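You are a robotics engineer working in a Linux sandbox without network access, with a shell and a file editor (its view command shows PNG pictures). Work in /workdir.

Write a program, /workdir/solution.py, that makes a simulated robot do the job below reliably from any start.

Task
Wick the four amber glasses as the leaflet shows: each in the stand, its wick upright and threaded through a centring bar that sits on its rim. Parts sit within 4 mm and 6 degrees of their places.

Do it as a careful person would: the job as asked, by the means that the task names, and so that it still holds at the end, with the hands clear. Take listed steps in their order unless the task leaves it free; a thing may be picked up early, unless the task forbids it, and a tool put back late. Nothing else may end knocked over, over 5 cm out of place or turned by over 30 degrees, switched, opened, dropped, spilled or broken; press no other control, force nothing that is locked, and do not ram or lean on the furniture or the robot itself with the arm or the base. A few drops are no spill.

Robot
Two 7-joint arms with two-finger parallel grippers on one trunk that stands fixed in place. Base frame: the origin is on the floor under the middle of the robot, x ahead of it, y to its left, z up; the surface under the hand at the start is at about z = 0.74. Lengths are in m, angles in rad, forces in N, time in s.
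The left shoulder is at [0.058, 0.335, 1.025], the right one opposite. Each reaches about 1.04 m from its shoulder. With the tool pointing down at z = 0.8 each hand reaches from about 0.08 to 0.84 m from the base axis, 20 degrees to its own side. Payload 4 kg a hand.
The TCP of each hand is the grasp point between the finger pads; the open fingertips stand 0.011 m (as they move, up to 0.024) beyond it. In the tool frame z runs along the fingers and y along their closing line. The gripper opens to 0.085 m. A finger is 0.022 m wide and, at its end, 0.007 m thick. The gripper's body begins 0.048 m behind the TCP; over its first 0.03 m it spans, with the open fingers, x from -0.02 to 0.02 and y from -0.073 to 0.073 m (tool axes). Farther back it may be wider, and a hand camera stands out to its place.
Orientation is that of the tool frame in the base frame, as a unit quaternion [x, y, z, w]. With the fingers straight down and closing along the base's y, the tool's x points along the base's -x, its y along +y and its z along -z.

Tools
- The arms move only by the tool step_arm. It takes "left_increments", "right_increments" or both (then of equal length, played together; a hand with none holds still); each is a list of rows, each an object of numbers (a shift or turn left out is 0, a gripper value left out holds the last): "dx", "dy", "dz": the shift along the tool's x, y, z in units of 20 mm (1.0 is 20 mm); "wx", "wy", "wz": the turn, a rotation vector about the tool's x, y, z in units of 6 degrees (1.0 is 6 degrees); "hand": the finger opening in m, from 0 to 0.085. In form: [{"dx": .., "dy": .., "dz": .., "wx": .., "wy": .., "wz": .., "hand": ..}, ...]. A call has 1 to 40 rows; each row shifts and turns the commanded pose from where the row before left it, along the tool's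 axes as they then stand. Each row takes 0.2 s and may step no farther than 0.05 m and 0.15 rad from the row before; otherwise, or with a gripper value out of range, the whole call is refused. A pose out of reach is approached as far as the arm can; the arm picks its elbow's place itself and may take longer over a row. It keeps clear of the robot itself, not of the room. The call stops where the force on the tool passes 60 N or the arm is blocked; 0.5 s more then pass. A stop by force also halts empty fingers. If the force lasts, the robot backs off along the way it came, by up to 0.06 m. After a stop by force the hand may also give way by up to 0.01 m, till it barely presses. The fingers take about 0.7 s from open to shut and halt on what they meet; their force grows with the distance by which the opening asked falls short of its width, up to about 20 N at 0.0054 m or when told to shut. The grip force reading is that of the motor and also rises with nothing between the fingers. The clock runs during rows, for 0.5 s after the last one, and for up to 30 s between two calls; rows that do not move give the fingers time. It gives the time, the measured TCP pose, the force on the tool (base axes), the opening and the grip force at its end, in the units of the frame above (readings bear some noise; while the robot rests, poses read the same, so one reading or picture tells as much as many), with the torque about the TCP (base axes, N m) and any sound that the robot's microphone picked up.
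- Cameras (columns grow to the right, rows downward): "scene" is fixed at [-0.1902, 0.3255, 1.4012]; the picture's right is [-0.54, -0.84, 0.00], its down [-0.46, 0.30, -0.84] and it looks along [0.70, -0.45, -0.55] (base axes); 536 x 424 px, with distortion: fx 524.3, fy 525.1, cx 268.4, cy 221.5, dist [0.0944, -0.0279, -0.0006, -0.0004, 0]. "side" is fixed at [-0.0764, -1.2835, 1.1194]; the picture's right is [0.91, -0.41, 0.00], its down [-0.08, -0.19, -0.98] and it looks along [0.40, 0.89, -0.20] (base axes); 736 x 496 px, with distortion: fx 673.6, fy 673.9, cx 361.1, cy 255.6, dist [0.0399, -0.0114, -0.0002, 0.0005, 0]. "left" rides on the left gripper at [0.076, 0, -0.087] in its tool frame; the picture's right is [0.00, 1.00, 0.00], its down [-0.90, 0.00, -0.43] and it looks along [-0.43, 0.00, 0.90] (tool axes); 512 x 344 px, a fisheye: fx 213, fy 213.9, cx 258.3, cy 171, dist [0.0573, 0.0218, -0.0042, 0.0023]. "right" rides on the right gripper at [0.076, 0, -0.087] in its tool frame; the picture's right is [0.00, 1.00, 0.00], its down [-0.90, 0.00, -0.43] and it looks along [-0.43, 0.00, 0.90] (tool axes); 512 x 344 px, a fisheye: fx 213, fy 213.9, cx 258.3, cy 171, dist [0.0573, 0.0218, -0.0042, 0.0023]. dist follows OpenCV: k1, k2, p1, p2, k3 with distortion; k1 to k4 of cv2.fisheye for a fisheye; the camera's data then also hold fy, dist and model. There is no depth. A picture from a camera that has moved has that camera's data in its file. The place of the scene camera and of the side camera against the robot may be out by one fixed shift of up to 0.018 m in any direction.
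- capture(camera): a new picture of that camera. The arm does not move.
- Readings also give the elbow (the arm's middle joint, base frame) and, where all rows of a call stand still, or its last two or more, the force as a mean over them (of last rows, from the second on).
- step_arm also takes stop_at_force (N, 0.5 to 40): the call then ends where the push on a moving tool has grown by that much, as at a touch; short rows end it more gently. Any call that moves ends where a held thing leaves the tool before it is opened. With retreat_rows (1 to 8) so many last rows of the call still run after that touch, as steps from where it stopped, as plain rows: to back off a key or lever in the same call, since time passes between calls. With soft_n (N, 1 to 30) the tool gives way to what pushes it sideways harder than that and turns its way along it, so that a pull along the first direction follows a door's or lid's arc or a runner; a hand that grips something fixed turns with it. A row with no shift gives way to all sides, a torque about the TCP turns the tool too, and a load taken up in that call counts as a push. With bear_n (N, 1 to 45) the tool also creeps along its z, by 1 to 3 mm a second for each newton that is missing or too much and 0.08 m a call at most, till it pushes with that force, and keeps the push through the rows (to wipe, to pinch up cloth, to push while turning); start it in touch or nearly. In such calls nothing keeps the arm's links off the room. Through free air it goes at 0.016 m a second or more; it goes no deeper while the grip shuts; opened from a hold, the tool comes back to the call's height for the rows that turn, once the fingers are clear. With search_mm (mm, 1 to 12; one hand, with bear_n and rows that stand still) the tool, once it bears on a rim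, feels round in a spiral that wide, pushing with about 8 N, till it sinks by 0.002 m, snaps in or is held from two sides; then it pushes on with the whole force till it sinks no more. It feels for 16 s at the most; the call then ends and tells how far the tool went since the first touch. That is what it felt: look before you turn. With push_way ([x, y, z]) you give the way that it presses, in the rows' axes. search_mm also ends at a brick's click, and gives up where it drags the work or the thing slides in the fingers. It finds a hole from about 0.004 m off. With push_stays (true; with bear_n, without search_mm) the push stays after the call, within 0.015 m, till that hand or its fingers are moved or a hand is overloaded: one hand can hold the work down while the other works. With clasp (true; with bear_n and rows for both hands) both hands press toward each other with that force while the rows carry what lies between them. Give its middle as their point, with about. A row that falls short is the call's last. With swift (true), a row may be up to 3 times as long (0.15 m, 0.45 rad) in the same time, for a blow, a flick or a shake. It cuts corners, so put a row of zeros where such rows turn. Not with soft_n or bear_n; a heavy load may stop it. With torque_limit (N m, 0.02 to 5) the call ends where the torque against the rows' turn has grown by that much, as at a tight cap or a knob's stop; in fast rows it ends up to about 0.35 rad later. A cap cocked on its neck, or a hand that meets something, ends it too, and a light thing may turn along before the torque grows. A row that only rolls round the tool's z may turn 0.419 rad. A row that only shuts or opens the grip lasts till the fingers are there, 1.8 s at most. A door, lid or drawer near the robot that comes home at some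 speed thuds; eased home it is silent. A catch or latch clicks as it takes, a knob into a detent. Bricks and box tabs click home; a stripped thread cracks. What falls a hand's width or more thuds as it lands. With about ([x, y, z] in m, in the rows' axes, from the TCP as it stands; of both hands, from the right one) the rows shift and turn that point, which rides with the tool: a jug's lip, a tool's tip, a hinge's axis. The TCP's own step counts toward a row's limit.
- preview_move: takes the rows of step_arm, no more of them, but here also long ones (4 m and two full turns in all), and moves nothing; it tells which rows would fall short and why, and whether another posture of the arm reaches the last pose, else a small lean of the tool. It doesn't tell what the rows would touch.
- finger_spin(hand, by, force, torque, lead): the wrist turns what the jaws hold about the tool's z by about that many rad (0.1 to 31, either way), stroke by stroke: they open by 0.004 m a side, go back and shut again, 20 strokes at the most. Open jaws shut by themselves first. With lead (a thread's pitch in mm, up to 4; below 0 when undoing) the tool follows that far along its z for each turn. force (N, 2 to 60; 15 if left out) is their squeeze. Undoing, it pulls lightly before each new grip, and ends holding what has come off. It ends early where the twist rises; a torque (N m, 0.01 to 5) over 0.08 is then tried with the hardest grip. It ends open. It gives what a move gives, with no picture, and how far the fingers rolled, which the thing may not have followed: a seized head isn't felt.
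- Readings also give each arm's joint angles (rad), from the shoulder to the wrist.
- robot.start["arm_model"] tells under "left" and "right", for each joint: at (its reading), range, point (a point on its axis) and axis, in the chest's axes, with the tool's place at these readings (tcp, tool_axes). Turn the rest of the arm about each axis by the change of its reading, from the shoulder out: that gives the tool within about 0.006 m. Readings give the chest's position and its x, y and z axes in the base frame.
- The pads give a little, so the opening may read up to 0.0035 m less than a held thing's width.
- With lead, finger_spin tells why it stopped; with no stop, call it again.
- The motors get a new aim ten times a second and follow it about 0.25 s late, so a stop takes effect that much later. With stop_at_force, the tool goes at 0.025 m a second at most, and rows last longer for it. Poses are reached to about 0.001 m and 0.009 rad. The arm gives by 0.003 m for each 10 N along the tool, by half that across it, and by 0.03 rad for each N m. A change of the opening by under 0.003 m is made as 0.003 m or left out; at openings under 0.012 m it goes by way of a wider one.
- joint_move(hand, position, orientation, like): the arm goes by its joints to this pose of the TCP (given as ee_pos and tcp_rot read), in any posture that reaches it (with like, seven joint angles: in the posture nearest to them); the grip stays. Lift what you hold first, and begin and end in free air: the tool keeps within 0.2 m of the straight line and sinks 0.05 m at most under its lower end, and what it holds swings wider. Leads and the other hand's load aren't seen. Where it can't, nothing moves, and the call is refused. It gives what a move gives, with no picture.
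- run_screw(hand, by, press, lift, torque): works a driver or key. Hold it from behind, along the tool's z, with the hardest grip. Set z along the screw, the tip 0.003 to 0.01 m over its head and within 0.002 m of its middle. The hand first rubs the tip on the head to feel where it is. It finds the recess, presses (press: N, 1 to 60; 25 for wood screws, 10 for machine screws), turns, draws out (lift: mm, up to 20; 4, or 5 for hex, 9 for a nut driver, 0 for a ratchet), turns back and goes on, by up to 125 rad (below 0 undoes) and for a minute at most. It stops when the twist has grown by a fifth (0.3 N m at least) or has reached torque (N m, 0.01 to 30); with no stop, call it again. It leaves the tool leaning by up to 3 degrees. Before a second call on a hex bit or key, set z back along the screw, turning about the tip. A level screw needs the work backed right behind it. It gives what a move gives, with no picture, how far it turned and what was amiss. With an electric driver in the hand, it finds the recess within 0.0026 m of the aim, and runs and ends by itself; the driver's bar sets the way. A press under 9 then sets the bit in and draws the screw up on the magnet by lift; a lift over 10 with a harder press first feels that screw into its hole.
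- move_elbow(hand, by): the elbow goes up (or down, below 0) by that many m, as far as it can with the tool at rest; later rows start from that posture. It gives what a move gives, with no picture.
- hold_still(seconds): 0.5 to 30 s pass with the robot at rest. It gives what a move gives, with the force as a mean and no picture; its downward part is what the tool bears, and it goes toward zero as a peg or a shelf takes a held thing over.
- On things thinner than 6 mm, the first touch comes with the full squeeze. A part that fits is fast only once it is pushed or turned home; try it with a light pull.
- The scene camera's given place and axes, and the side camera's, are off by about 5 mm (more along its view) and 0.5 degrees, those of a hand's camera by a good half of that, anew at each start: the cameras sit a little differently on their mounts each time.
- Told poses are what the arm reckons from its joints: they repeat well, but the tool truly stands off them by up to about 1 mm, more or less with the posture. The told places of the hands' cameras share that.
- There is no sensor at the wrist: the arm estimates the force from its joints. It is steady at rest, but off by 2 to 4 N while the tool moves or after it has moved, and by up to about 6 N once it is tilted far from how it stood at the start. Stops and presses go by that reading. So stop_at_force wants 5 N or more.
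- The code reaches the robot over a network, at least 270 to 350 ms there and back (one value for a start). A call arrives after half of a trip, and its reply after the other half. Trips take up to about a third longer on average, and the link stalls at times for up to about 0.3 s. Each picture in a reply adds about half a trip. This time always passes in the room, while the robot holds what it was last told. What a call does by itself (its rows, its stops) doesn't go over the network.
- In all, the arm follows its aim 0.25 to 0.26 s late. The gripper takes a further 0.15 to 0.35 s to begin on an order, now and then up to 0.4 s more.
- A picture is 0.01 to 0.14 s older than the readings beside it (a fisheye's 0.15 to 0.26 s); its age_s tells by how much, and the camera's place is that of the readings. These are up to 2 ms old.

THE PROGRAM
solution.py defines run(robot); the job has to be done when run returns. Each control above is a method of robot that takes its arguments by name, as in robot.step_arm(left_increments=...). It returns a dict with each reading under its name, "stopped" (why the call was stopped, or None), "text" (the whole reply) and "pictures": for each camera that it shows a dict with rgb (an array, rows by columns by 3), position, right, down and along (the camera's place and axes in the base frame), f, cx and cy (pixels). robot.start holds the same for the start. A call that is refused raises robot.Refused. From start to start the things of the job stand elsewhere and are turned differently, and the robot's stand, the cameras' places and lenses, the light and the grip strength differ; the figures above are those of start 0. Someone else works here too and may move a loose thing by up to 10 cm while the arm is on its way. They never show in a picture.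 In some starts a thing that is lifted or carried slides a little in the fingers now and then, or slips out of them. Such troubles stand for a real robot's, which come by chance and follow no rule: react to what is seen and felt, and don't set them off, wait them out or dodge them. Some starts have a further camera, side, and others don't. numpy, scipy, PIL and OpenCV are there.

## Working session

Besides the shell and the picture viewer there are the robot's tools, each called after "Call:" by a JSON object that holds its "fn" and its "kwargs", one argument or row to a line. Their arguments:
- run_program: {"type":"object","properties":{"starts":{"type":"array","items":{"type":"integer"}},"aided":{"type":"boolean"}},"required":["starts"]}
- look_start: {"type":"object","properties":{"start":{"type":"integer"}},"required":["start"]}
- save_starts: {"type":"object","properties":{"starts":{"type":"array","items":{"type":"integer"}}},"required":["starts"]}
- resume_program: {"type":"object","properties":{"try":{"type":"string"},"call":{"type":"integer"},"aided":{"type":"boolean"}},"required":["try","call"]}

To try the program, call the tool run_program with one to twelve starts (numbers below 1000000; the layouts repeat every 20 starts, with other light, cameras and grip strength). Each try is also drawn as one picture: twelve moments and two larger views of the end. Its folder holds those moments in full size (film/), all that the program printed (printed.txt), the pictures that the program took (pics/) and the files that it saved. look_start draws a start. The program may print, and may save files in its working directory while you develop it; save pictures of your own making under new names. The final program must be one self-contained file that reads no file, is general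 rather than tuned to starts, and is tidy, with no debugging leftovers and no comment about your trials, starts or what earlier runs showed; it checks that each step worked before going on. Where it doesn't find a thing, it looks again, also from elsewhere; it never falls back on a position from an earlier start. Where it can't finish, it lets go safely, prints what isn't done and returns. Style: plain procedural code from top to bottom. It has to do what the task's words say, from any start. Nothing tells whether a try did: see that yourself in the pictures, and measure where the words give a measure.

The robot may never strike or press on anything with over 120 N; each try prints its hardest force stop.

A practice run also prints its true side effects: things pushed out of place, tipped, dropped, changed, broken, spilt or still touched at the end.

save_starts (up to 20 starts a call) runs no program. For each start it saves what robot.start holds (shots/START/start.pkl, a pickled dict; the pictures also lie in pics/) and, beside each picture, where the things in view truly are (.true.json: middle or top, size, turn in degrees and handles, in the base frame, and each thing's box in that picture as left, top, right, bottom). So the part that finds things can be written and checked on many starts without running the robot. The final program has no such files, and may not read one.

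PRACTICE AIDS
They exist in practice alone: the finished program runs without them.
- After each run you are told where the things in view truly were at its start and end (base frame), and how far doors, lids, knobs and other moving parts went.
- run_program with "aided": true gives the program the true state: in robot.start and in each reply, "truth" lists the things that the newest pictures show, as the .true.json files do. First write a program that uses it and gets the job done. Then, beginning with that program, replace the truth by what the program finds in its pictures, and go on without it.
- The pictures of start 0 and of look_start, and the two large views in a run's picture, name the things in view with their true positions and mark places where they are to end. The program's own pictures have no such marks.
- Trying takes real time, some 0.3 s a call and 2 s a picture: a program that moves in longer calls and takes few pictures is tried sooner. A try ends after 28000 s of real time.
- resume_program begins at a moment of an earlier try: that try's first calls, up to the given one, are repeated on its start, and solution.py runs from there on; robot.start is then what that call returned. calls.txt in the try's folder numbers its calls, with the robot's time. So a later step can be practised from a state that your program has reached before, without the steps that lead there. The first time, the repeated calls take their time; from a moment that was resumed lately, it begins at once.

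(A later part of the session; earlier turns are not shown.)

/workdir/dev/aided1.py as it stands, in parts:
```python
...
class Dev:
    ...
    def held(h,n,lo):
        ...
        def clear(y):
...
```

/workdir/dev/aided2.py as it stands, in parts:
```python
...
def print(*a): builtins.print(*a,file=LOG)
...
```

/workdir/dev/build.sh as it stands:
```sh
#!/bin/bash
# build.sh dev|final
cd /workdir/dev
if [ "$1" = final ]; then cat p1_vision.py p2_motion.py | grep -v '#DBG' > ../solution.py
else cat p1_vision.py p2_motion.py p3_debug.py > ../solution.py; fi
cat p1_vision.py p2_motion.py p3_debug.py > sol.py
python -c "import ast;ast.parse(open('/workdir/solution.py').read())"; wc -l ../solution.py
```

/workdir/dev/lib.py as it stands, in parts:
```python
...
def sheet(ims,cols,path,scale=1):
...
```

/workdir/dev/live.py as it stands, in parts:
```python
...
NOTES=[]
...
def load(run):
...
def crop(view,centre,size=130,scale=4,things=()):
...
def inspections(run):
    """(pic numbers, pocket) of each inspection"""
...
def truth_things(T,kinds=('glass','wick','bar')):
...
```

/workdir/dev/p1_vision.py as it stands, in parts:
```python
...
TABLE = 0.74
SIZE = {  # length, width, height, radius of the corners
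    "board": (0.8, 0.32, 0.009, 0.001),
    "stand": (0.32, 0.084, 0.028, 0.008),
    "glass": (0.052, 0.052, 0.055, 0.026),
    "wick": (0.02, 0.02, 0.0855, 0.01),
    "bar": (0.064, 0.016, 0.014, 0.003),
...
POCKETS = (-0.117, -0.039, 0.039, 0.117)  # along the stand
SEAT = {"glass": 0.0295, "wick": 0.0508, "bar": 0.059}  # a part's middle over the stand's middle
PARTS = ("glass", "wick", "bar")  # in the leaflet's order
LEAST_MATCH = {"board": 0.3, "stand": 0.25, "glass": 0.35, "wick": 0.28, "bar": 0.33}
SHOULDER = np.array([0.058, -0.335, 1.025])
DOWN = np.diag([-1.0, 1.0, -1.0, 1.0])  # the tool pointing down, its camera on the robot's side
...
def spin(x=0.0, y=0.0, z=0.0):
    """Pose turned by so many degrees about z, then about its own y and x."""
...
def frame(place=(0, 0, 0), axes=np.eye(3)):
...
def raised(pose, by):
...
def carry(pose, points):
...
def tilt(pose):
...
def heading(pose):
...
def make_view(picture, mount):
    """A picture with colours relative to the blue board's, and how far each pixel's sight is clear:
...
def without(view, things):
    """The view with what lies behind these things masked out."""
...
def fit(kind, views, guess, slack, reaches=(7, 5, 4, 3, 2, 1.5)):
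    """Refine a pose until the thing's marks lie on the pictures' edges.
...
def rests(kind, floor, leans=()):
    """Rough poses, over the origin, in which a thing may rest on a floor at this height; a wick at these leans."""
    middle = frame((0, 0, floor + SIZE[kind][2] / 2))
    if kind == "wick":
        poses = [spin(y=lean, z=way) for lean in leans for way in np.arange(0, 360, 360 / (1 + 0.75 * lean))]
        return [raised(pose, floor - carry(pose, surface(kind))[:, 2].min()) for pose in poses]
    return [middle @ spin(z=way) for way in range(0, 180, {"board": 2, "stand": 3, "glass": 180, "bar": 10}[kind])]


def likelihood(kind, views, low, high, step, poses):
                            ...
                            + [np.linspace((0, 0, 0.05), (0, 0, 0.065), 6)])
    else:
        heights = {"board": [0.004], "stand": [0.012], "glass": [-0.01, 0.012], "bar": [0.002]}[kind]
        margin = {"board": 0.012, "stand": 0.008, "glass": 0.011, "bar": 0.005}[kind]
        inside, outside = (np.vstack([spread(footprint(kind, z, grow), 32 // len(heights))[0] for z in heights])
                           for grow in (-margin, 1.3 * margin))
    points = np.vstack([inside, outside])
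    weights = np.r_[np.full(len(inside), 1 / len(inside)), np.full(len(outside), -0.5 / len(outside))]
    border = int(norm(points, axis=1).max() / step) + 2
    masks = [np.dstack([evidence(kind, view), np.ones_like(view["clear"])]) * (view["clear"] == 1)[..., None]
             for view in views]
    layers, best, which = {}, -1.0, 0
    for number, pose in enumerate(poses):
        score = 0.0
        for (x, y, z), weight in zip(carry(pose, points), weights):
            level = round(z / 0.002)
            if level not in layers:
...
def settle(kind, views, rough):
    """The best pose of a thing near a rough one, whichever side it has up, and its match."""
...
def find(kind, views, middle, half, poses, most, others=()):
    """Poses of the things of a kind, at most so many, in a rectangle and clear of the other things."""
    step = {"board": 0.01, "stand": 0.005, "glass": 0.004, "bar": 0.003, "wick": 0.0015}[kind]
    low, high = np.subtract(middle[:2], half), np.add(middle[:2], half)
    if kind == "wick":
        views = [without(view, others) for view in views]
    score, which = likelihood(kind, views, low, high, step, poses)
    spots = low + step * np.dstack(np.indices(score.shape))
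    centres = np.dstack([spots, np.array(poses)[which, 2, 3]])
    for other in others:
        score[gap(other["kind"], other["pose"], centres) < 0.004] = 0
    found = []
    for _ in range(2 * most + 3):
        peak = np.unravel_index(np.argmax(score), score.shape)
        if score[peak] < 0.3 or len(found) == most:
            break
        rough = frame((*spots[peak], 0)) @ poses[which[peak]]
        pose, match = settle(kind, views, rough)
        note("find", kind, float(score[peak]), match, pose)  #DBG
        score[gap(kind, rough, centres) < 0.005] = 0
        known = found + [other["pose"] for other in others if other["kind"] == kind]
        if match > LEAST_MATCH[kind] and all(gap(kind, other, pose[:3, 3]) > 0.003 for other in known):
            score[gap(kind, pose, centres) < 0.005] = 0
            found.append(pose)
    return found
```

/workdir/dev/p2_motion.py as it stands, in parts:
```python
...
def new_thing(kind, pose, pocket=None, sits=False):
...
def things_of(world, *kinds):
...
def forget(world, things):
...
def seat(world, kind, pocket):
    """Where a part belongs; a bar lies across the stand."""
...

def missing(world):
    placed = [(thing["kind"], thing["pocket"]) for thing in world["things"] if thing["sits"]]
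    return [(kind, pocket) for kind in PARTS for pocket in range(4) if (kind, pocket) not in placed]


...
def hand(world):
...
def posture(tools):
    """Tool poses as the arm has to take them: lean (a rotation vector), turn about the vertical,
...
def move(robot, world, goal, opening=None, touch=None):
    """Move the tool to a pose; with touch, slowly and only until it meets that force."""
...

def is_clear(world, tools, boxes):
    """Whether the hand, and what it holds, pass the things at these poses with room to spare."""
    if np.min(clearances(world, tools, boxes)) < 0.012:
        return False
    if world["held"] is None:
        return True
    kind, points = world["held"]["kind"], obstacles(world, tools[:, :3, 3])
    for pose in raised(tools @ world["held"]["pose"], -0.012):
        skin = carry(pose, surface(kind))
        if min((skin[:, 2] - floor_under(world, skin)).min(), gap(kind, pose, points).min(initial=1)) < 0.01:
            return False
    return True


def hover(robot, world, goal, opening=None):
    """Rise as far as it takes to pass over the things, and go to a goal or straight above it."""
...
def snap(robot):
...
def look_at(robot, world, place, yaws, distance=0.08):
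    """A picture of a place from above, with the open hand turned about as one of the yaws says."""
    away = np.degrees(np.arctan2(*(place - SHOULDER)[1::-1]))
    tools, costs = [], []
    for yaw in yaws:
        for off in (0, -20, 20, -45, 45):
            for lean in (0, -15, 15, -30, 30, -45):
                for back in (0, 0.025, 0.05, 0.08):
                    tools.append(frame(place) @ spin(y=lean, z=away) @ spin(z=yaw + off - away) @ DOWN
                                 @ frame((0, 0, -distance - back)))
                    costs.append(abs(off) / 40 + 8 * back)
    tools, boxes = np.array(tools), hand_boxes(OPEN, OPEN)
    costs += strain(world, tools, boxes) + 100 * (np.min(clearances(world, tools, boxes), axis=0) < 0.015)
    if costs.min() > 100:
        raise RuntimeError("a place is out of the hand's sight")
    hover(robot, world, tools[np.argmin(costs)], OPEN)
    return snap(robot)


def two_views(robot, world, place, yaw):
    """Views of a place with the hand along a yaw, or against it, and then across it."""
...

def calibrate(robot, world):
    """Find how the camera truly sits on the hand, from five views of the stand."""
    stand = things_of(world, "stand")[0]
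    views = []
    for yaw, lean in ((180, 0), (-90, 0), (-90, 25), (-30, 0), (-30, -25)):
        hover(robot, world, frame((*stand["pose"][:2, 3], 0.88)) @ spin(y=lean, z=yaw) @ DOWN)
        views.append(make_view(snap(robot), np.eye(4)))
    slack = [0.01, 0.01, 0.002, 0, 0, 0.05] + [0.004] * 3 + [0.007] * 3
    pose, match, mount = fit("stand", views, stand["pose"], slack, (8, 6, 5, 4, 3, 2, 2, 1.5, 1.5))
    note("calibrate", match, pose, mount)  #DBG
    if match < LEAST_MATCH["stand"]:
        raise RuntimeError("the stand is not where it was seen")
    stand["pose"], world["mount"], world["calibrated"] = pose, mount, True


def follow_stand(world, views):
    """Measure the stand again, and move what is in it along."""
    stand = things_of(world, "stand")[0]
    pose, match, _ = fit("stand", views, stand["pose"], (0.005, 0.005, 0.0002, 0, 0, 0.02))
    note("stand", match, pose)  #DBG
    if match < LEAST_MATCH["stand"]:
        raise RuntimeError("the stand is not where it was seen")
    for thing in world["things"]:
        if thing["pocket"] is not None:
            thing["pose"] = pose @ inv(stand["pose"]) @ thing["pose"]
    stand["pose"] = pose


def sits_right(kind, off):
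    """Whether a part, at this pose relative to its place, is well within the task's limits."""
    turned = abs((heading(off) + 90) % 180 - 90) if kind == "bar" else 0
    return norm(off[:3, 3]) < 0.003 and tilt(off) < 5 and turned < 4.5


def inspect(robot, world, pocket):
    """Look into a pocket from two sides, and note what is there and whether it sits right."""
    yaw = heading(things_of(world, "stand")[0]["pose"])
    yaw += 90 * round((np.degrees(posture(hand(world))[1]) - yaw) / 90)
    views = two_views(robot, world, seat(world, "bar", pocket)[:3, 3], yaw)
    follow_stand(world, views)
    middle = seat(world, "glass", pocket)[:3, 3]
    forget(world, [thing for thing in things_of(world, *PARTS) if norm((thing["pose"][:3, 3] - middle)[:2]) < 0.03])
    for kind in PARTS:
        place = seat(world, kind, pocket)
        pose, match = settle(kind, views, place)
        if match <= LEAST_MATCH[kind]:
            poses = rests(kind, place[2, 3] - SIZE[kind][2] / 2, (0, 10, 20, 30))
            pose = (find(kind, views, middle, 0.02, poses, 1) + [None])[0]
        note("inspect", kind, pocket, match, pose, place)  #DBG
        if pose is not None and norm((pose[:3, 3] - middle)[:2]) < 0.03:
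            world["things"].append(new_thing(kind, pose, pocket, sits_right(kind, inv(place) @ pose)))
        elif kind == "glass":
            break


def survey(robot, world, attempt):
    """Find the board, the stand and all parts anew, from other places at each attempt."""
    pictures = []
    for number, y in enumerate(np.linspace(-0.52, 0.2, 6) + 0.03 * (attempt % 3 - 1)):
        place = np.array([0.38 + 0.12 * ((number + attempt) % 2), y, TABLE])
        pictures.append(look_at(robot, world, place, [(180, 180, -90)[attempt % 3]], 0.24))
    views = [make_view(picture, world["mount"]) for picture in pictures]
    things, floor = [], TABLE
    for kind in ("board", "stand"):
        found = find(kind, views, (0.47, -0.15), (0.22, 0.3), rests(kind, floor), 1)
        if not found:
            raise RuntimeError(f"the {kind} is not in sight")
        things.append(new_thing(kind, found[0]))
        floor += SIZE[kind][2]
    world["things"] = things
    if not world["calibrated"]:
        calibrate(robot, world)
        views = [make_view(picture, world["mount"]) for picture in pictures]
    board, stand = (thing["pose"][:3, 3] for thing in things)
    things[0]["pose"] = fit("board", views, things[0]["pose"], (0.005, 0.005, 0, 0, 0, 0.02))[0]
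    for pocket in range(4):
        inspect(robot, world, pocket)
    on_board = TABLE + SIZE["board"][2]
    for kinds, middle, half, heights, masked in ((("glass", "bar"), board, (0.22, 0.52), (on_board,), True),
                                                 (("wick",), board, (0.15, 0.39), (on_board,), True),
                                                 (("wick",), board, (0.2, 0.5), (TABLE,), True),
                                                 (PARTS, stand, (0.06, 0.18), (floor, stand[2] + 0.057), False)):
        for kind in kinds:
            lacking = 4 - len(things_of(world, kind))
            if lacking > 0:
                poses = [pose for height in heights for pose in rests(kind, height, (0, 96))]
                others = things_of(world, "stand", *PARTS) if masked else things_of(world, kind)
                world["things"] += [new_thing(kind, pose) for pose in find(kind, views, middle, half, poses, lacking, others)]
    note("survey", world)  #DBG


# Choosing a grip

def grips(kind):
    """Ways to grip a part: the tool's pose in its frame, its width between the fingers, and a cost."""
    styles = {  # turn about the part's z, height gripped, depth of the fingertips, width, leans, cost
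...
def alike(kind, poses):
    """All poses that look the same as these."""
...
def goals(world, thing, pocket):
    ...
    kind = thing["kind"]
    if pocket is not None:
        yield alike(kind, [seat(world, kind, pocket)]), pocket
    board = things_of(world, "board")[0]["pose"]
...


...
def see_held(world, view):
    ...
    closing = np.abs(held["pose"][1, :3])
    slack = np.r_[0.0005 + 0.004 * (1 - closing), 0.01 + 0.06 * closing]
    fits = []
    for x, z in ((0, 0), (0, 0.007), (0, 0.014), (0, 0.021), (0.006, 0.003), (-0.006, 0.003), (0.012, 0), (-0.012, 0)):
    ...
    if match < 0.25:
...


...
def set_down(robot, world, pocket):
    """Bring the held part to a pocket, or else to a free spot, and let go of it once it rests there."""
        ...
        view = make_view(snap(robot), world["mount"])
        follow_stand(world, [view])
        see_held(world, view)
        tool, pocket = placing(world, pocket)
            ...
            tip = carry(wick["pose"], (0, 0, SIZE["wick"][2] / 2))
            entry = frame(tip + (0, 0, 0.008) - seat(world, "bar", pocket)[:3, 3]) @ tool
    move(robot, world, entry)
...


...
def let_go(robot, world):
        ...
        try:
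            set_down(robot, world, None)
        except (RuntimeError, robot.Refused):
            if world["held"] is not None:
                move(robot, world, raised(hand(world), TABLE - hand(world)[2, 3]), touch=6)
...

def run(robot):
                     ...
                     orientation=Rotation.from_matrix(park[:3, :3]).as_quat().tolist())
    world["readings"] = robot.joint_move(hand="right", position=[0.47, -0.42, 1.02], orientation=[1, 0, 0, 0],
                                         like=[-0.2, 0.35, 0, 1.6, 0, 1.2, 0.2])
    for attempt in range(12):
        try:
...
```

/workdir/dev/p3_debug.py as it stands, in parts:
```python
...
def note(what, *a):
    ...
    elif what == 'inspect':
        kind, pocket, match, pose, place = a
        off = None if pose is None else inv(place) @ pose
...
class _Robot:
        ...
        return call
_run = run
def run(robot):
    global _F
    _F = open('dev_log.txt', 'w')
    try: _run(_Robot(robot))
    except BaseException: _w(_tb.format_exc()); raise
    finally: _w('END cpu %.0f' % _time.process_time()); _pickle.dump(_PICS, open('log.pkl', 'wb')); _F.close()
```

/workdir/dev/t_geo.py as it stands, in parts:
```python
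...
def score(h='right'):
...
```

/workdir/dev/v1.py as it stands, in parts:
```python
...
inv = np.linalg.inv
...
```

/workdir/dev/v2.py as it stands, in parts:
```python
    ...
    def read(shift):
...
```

```bash
cd /workdir/dev; cat > t_insp2.py <<'EOF'
from live import *
def least(kind,V,pose): return min(fit(kind,[v],pose,[1e-4]*3,(1.5,))[1] for v in V)
R={}; ims=[]
for run in ('011_start100','011_start101','011_start118'):
    L,M,P=load(run)
    for pics,pocket in inspections(run)[::2 if run[-1]!='8' else 1]:
        V=[make_view(P[n][0],M) for n in pics]; T=P[pics[1]][1]
        S=truth_things(T,['stand'])[0]['pose']@spin(z=180); c=carry(S,(POCKETS[pocket],0,SEAT['wick']))
        near={t['kind']:t for t in truth_things(T) if norm((t['pose'][:3,3]-c)[:2])<.03}
        for kind in('glass','bar','wick'):
            place=S@frame((POCKETS[pocket],0,SEAT[kind]))@spin(z=90)
            pose,m=settle(kind,V,place)
            if kind in near:
                R.setdefault(kind+(' under bar' if 'bar' in near and kind!='bar' else ''),[]).append((m,least(kind,V,pose)))
                if kind=='bar': V=[without(v,[dict(kind='bar',pose=pose)]) for v in V]
            else:
                NOTES.clear(); find(kind,V,c,.02,rests(kind,place[2,3]-SIZE[kind][2]/2,(0,10,20,30)),1)
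                for n in [n for n in NOTES if n[0]=='find']:
                    l=least(kind,V,n[4]); R.setdefault('no '+kind,[]).append((n[3],l))
                    if kind=='wick' and l>.25 and len(ims)<12: ims+=[crop(v,c,130,3,[('wick',n[4])]) for v in V]; print(run,pics,n[3],l,(n[4][:3,3]-c)*1e3,tilt(n[4]))
                if kind=='glass': break
for k,v in R.items(): print(k,len(v),'min',np.min(v,0),'p10',np.percentile(v,10,axis=0),'p90',np.percentile(v,90,axis=0),'max',np.max(v,0))
if ims: sheet(ims,4,'/tmp/a.png')
EOF
time python t_insp2.py
```

```text
011_start100 [56, 58] 0.2623727926641348 0.2622092768249834 [-4.33 -4.38 -1.18] 36.52069113020566
011_start100 [92, 94] 0.35642647179741366 0.33949580123855205 [16.47 15.71  0.22] 1.8672142624684749
011_start100 [140, 142] 0.36560521233218757 0.35969128541260886 [16.9  16.01  0.27] 2.054675475150033
011_start100 [174, 176] 0.3511737318359016 0.3194921581522827 [16.64 16.17  0.27] 2.3603775984295963
011_start100 [208, 210] 0.3551143266775252 0.3262240268737891 [16.98 15.95  0.18] 1.9128522971905895
011_start100 [294, 296] 0.32800984435122443 0.30420136141955834 [17.23 16.8   0.17] 2.413741331484797
no glass 23 min [0.09 0.02] p10 [0.12 0.04] p90 [0.24 0.17] max [0.28 0.27]
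glass 73 min [0.64 0.58] p10 [0.68 0.65] p90 [0.77 0.74] max [0.78 0.76]
no wick 58 min [0.11 0.07] p10 [0.2 0.1] p90 [0.41 0.39] max [0.49 0.47]
wick 31 min [0.51 0.41] p10 [0.64 0.57] p90 [0.86 0.84] max [0.87 0.87]
glass under bar 8 min [0.51 0.5 ] p10 [0.51 0.5 ] p90 [0.57 0.54] max [0.57 0.55]
bar 8 min [0.51 0.45] p10 [0.51 0.46] p90 [0.61 0.57] max [0.64 0.57]
wick under bar 8 min [0.53 0.41] p10 [0.54 0.44] p90 [0.7  0.53] max [0.7  0.58]
real	0m35.785s
user	0m35.636s
sys	0m0.320s
```

```bash
cd /workdir/dev; cat > t_insp3.py <<'EOF'
from live import *
ims=[];rows=[]
for run in ('011_start100','011_start101','011_start118'):
    L,M,P=load(run)
    for pics,pocket in inspections(run)[::2 if run[-1]!='8' else 1]:
        V=[make_view(P[n][0],M) for n in pics]; T=P[pics[1]][1]
        S=truth_things(T,['stand'])[0]['pose']@spin(z=180); c=carry(S,(POCKETS[pocket],0,SEAT['wick']))
        near={t['kind']:t for t in truth_things(T) if norm((t['pose'][:3,3]-c)[:2])<.03}
        if list(near)!=['glass']: continue
        NOTES.clear(); sol.LEAST_MATCH['wick']=.9; find('wick',V,c,.02,rests('wick',c[2]-.04275,(0,10,20,30)),1)
        for n in [n for n in NOTES if n[0]=='find' and n[3]>.27]:
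            foot=norm((carry(n[4],(0,0,-.042))-c)[:2])*1e3; rim=norm((carry(n[4],(0,0,.008))-c)[:2])*1e3
            rows.append((n[3],foot,rim,tilt(n[4])))
            if foot<14 and len(ims)<12: ims+=[crop(v,c,130,3,[('wick',n[4])]) for v in V]
rows=np.array(rows); print(len(rows)); print(rows[rows[:,1]<16])
if ims: sheet(ims,4,'/tmp/a.png')
EOF
time python t_insp3.py
```

```text
83
[]
real	0m9.577s
user	0m9.457s
sys	0m0.316s
```

View /tmp/a.png

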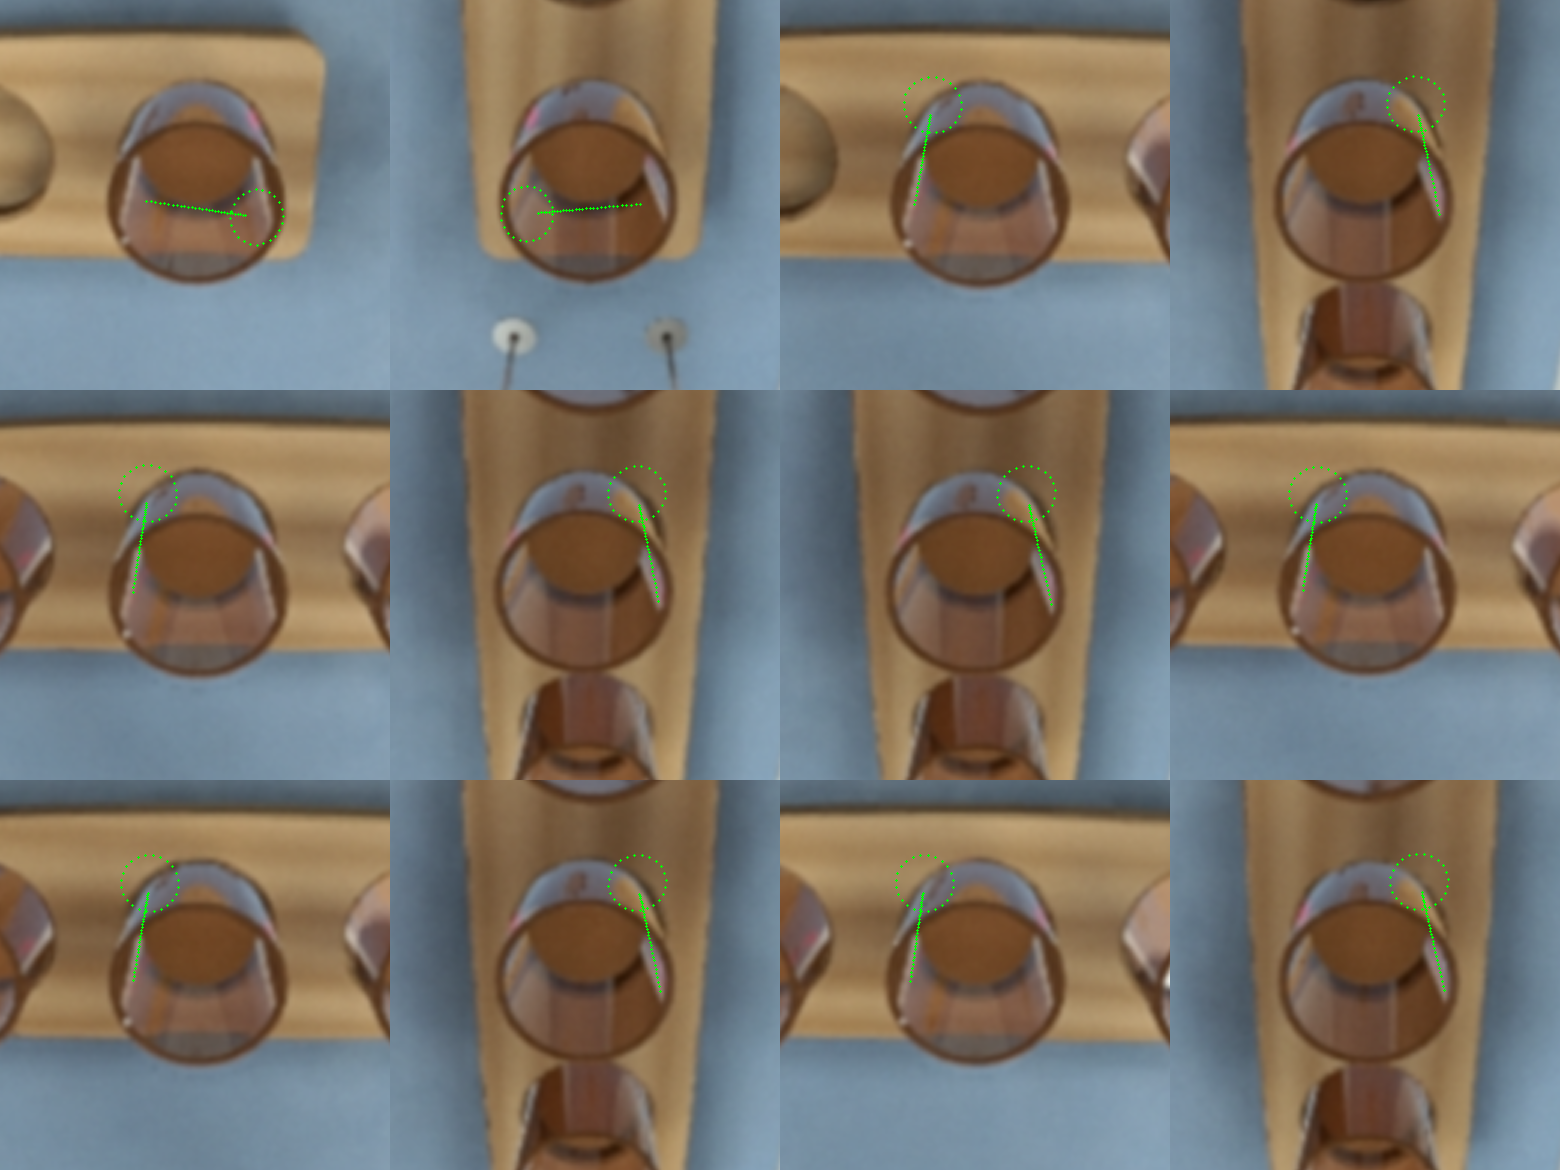

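```bash
cd /workdir/dev; cat > ed.py <<'EOF'
class Ed:
    def __init__(s,p): s.p=p; s.s=open(p).read()
    def rep(s,a,b):
        assert s.s.count(a)==1,(s.s.count(a),a); s.s=s.s.replace(a,b)
    def func(s,name,new):
        """replace a whole top-level function"""
        import re
        m=re.search(r'^def %s\(.*?(?=^def |^# |\Z)'%name,s.s,re.S|re.M); assert m,name
        tail='\n\n\n' if m.end()<len(s.s) else '\n'
        s.s=s.s[:m.start()]+(new.strip('\n')+tail if new else '')+s.s[m.end():]
    def save(s): open(s.p,'w').write(s.s)
EOF
python - <<'EOF'
from ed import Ed
e=Ed('p1_vision.py')
e.rep('''        poses = [spin(y=lean, z=way) for lean in leans for way in np.arange(0, 360, 360 / (1 + 0.75 * lean))]
''','''        poses = [spin(y=lean, z=way) @ middle
                 for lean in leans for way in np.arange(0, 360, 360 / (1 + 0.75 * lean))]
''')
e.rep('''    middle = frame((0, 0, floor + SIZE[kind][2] / 2))
''','''    middle = frame((0, 0, SIZE[kind][2] / 2))
''')
e.rep('''    return [middle @ spin(z=way) for way in range(0, 180, {"board": 2, "stand": 3, "glass": 180, "bar": 10}[kind])]''',
'''    return [raised(middle, floor) @ spin(z=way)
            for way in range(0, 180, {"board": 2, "stand": 3, "glass": 180, "bar": 10}[kind])]''')
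e.rep('''"""Rough poses, over the origin, in which''','''"""Rough poses, with the foot over the origin, in which''')
e.rep('''    border = int(norm(points, axis=1).max() / step) + 2''','''    border = int(max(np.abs(carry(pose, points)[:, :2]).max() for pose in poses) / step) + 2''')
e.rep('''    spots = low + step * np.dstack(np.indices(score.shape))
    centres = np.dstack([spots, np.array(poses)[which, 2, 3]])
''','''    centres = np.array(poses)[which, :3, 3]
    centres[..., :2] += low + step * np.dstack(np.indices(score.shape))
''')
e.rep('''        rough = frame((*spots[peak], 0)) @ poses[which[peak]]''','''        rough = frame(centres[peak], poses[which[peak]][:3, :3])''')
e.save()

e=Ed('p2_motion.py')
e.rep('''def missing(world):''','''def aim(world, kind, pocket):
    """Where to set a part: a wick or a bar follows its glass, which has a little play in the pocket."""
    place = seat(world, kind, pocket)
    for glass in things_of(world, "glass"):
        if kind != "glass" and glass["pocket"] == pocket:
            place[:2, 3] = glass["pose"][:2, 3]
    return place


def in_stand(world):
    return [thing for thing in world["things"] if thing["pocket"] is not None]


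def missing(world):''')
e.rep('''def is_clear(world, tools, boxes):''','''def go_home(robot, world):
    """Bring the arm into its usual posture, high over the table."""
    move(robot, world, raised(hand(world), max(1.03 - hand(world)[2, 3], 0)))
    for place in ([0.45, -0.42, 1.07], [0.42, -0.2, 1.07], [0.36, -0.55, 1.07]):
        try:
            world["readings"] = robot.joint_move(hand="right", position=place, orientation=[1, 0, 0, 0],
                                                 like=[-0.2, 0.3, 0, 1.5, 0, 1.35, 0.2])
            return
        except robot.Refused:
            continue


def wrist_is_flipped(world):
    return abs(world["readings"]["right_joint angles"][4]) > 2


def is_clear(world, tools, boxes):''')
e.rep('''    away = np.degrees(np.arctan2(*(place - SHOULDER)[1::-1]))
''','''    if wrist_is_flipped(world):
        go_home(robot, world)
    away = np.degrees(np.arctan2(*(place - SHOULDER)[1::-1]))
''')
e.func('calibrate','''
def move_stand(world, pose):
    """Note a new pose of the stand, and take what is in it along."""
    for stand in things_of(world, "stand"):
        for thing in in_stand(world) + [stand]:
            thing["pose"] = pose @ inv(stand["pose"]) @ thing["pose"]


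def calibrate(robot, world):
    """Find where the stand is and how the camera truly sits on the hand, from five views of the stand."""
    guess = things_of(world, "stand")[0]["pose"]
    views = []
    for yaw, lean in ((180, 0), (-90, 0), (-90, 25), (-30, 0), (-30, -25)):
        hover(robot, world, frame((*guess[:2, 3], 0.88)) @ spin(y=lean, z=yaw) @ DOWN)
        views.append(without(make_view(snap(robot), np.eye(4)), in_stand(world)))
    slack = [0.01, 0.01, 0.0005, 0, 0, 0.05] + [0.004] * 3 + [0.007] * 3
    pose, match, mount = fit("stand", views, guess, slack, (8, 6, 5, 4, 3, 2, 2, 1.5, 1.5))
    note("calibrate", match, pose, mount)  #DBG
    if match < 0.4:
        raise RuntimeError("the stand is not where it was seen")
    move_stand(world, pose)
    world["mount"], world["calibrated"] = mount, True
''')
e.func('follow_stand','''
def check_stand(world, views, limit):
    """Make sure that the stand has not been moved by more than a limit."""
    guess = things_of(world, "stand")[0]["pose"]
    views = [without(view, in_stand(world)) for view in views]
    pose, match, _ = fit("stand", views, guess, (0.002, 0.002, 0, 0, 0, 0.01))
    note("stand", match, pose)  #DBG
    off = inv(guess) @ pose
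    if match < LEAST_MATCH["stand"] or norm(off[:3, 3]) > limit or abs(heading(off)) > 500 * limit:
        world["calibrated"] = False
        raise RuntimeError("the stand is not where it was seen")
''')
e.func('sits_right','''
def sits_right(world, kind, pocket, pose):
    """Whether a part is well within the task's limits, both of its pocket and of its glass."""
    offs = [inv(place(world, kind, pocket)) @ pose for place in (seat, aim)]
    turned = abs((heading(offs[0]) + 90) % 180 - 90) if kind == "bar" else 0
    return max(norm(off[:3, 3]) for off in offs) < 0.003 and tilt(pose) < 4.5 and turned < 4.5
''')
e.func('inspect','''
def inspect(robot, world, pocket):
    """Look into a pocket from two sides, and note what is there and whether it sits right."""
    yaw = heading(things_of(world, "stand")[0]["pose"])
    yaw += 90 * round((np.degrees(posture(hand(world))[1]) - yaw) / 90)
    middle = seat(world, "bar", pocket)[:3, 3]
    both = views = two_views(robot, world, middle, yaw)
    forget(world, [thing for thing in things_of(world, *PARTS) if norm((thing["pose"][:3, 3] - middle)[:2]) < 0.03])
    for kind, play in (("glass", 0.025), ("bar", 0.025), ("wick", 0.014)):
        place, half = aim(world, kind, pocket), SIZE[kind][2] / 2
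        pose, match = settle(kind, views, place)
        if match < max(LEAST_MATCH[kind], 0.35):
            poses = rests(kind, place[2, 3] - half, (0, 12, 20, 28, 36))
            pose = (find(kind, views, middle, 0.8 * play, poses, 1) + [None])[0]
        note("inspect", world, kind, pocket, match, pose, place)  #DBG
        if pose is not None and norm((carry(pose, (0, 0, -half)) - middle)[:2]) < play:
            world["things"].append(new_thing(kind, pose, pocket, sits_right(world, kind, pocket, pose)))
            if kind == "bar":
                views = [without(view, world["things"][-1:]) for view in views]
        elif kind == "glass":
            break
    check_stand(world, both, 0.002)
''')
e.func('survey','''
def survey(robot, world, attempt):
    """Find the board, the stand and all parts anew, from other places at each attempt."""
    pictures = []
    for number, y in enumerate(np.linspace(-0.52, 0.2, 6) + 0.03 * (attempt % 3 - 1)):
        place = np.array([0.38 + 0.12 * ((number + attempt) % 2), y, TABLE])
        pictures.append(look_at(robot, world, place, [(180, 180, -90)[attempt % 3]], 0.24))
    views = [without(make_view(picture, world["mount"]), in_stand(world)) for picture in pictures]
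    on_board = TABLE + SIZE["board"][2]
    found = [pose for kind, floor in (("board", TABLE), ("stand", on_board))
             for pose in find(kind, views, (0.47, -0.15), (0.22, 0.3), rests(kind, floor), 1)]
    if len(found) < 2:
        raise RuntimeError("the stand on its board is not in sight")
    board, stand = found
    if world["calibrated"] and norm((stand - things_of(world, "stand")[0]["pose"])[:3, 3]) < 0.006:
        stand = things_of(world, "stand")[0]["pose"]
    else:
        world["calibrated"] = False
    move_stand(world, stand)
    world["things"] = [new_thing("board", board), new_thing("stand", stand)] + in_stand(world)
    if not world["calibrated"]:
        calibrate(robot, world)
    views = [make_view(picture, world["mount"]) for picture in pictures]
    world["things"][0]["pose"] = fit("board", views, board, (0.005, 0.005, 0, 0, 0, 0.02))[0]
    for pocket in range(4 if attempt > 0 else 0):
        inspect(robot, world, pocket)
    on_stand = on_board + SIZE["stand"][2]
    for kinds, around, half, heights, masked in ((("glass", "bar"), board, (0.22, 0.52), (on_board,), True),
                                                 (("wick",), board, (0.15, 0.39), (on_board,), True),
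                                                 (("wick",), board, (0.2, 0.5), (TABLE,), True),
                                                 (PARTS, stand, (0.06, 0.18), (on_stand, on_stand + 0.043), False)):
        for kind in kinds:
            lacking = 4 - len(things_of(world, kind))
            if lacking > 0:
                poses = [pose for height in heights for pose in rests(kind, height, (0, 96))]
                others = things_of(world, "stand", *PARTS) if masked else things_of(world, kind)
                world["things"] += [new_thing(kind, pose)
                                    for pose in find(kind, views, around[:3, 3], half, poses, lacking, others)]
    note("survey", world)  #DBG
''')
e.rep('''        yield alike(kind, [seat(world, kind, pocket)]), pocket''','''        yield alike(kind, [aim(world, kind, pocket)]), pocket''')
e.rep('''    slack = np.r_[0.0005 + 0.004 * (1 - closing), 0.01 + 0.06 * closing]
''','''    slack = np.r_[0.0006 + 0.004 * np.abs(held["pose"][2, :3]), 0.01 + 0.06 * closing]
''')
e.rep('''        follow_stand(world, [view])
''','''        check_stand(world, [view], 0.006)
''')
e.rep('''- seat(world, "bar", pocket)[:3, 3]) @ tool''','''- aim(world, "bar", pocket)[:3, 3]) @ tool''')
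e.rep('''        try:
            set_down(robot, world, None)
''','''        try:
            if wrist_is_flipped(world):
                go_home(robot, world)
            set_down(robot, world, None)
''')
e.rep('''    world["readings"] = robot.joint_move(hand="right", position=[0.47, -0.42, 1.02], orientation=[1, 0, 0, 0],
                                         like=[-0.2, 0.35, 0, 1.6, 0, 1.2, 0.2])
    for attempt in range(12):''','''    go_home(robot, world)
    for attempt in range(5):''')
e.save()
e=Ed('p3_debug.py')
e.rep("kind, pocket, match, pose, place = a","w, kind, pocket, match, pose, place = a")
e.rep("sits_right(kind, off)","sits_right(w, kind, pocket, pose)")
e.save()
EOF
./build.sh dev; python t_plan.py 0 18 2>&1 | tail -5 | cut -c1-250
```

```text
1029 ../solution.py
0 7s g0.0:-96/0>-90/0 g0.0:-85/0>-90/0 g0.0:-95/0>-90/0 g0.3:-91/0>-90/0 w0.0:-90/0>-90/0 w0.0:-90/0>-90/0 w0.0:-90/0>-90/0 w0.0:-90/0>-90/0 b1.1:-46/0>0/0 b1.0:-167/12>-180/12 b0.7:-170/0>-180/0 b0.7:-56/0>-180/0
18 9s g0.0:-88/0>-90/0 g0.0:-89/0>-90/0 g0.0:-97/0>-90/0 g0.4:-87/0>-90/0 w0.0:-90/0>-90/0 w0.0:-90/0>-90/0 w0.0:-90/0>-90/0 w0.0:-90/0>-90/0 b1.2:-110/12>-180/12 b0.6:-79/0>0/0 b0.6:-92/0>-180/0 B24.3:-168/45>-90/30 aside t105 B4.1:-90/40>-270/65
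```

```bash
cd /workdir/dev; python - <<'EOF'
from ed import Ed
e=Ed('p3_debug.py')
e.rep('''    try: _run(_Robot(robot))
''','''    try: _run(_Robot(robot)); _verdict(robot)
''')
e.rep('''_run = run
''','''def _verdict(robot):
    T = {}
    for cam in ('scene', 'right'):
        for t in robot.capture(camera=cam).get('truth') or []: T[(t['name'], tuple(t['centre']))] = t
    S = [t for t in T.values() if 'stand' in t['name']]
    if not S: return
    S = frame(S[0]['centre']) @ spin(z=S[0]['yaw'] + 180); out = []; good = True
    for kind, name in (('glass', 'amber glass'), ('wick', 'long wick'), ('bar', 'centring bar')):
        o = []
        for x in POCKETS:
            c = carry(S, (x, 0, SEAT[kind] + 0.0002)); ts = [t for t in T.values() if t['name'] == name]
            t = min(ts, key=lambda t: norm(t['centre'] - c)); d = norm(t['centre'] - c) * 1e3
            yaw = abs((t['yaw'] - heading(S)) % 180 - 90) if kind == 'bar' else 0
            o.append('%.1f/%d' % (d, max(t['tilt'], yaw))); good &= d < 4 and max(t['tilt'], yaw) < 6
        out.append(kind + ' ' + ' '.join(o))
    for p in (print, _w): p('VERDICT', 'GOOD' if good else 'BAD', ' | '.join(out))
_run = run
''')
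e.save()
EOF
./build.sh dev
```

```text
1045 ../solution.py
```

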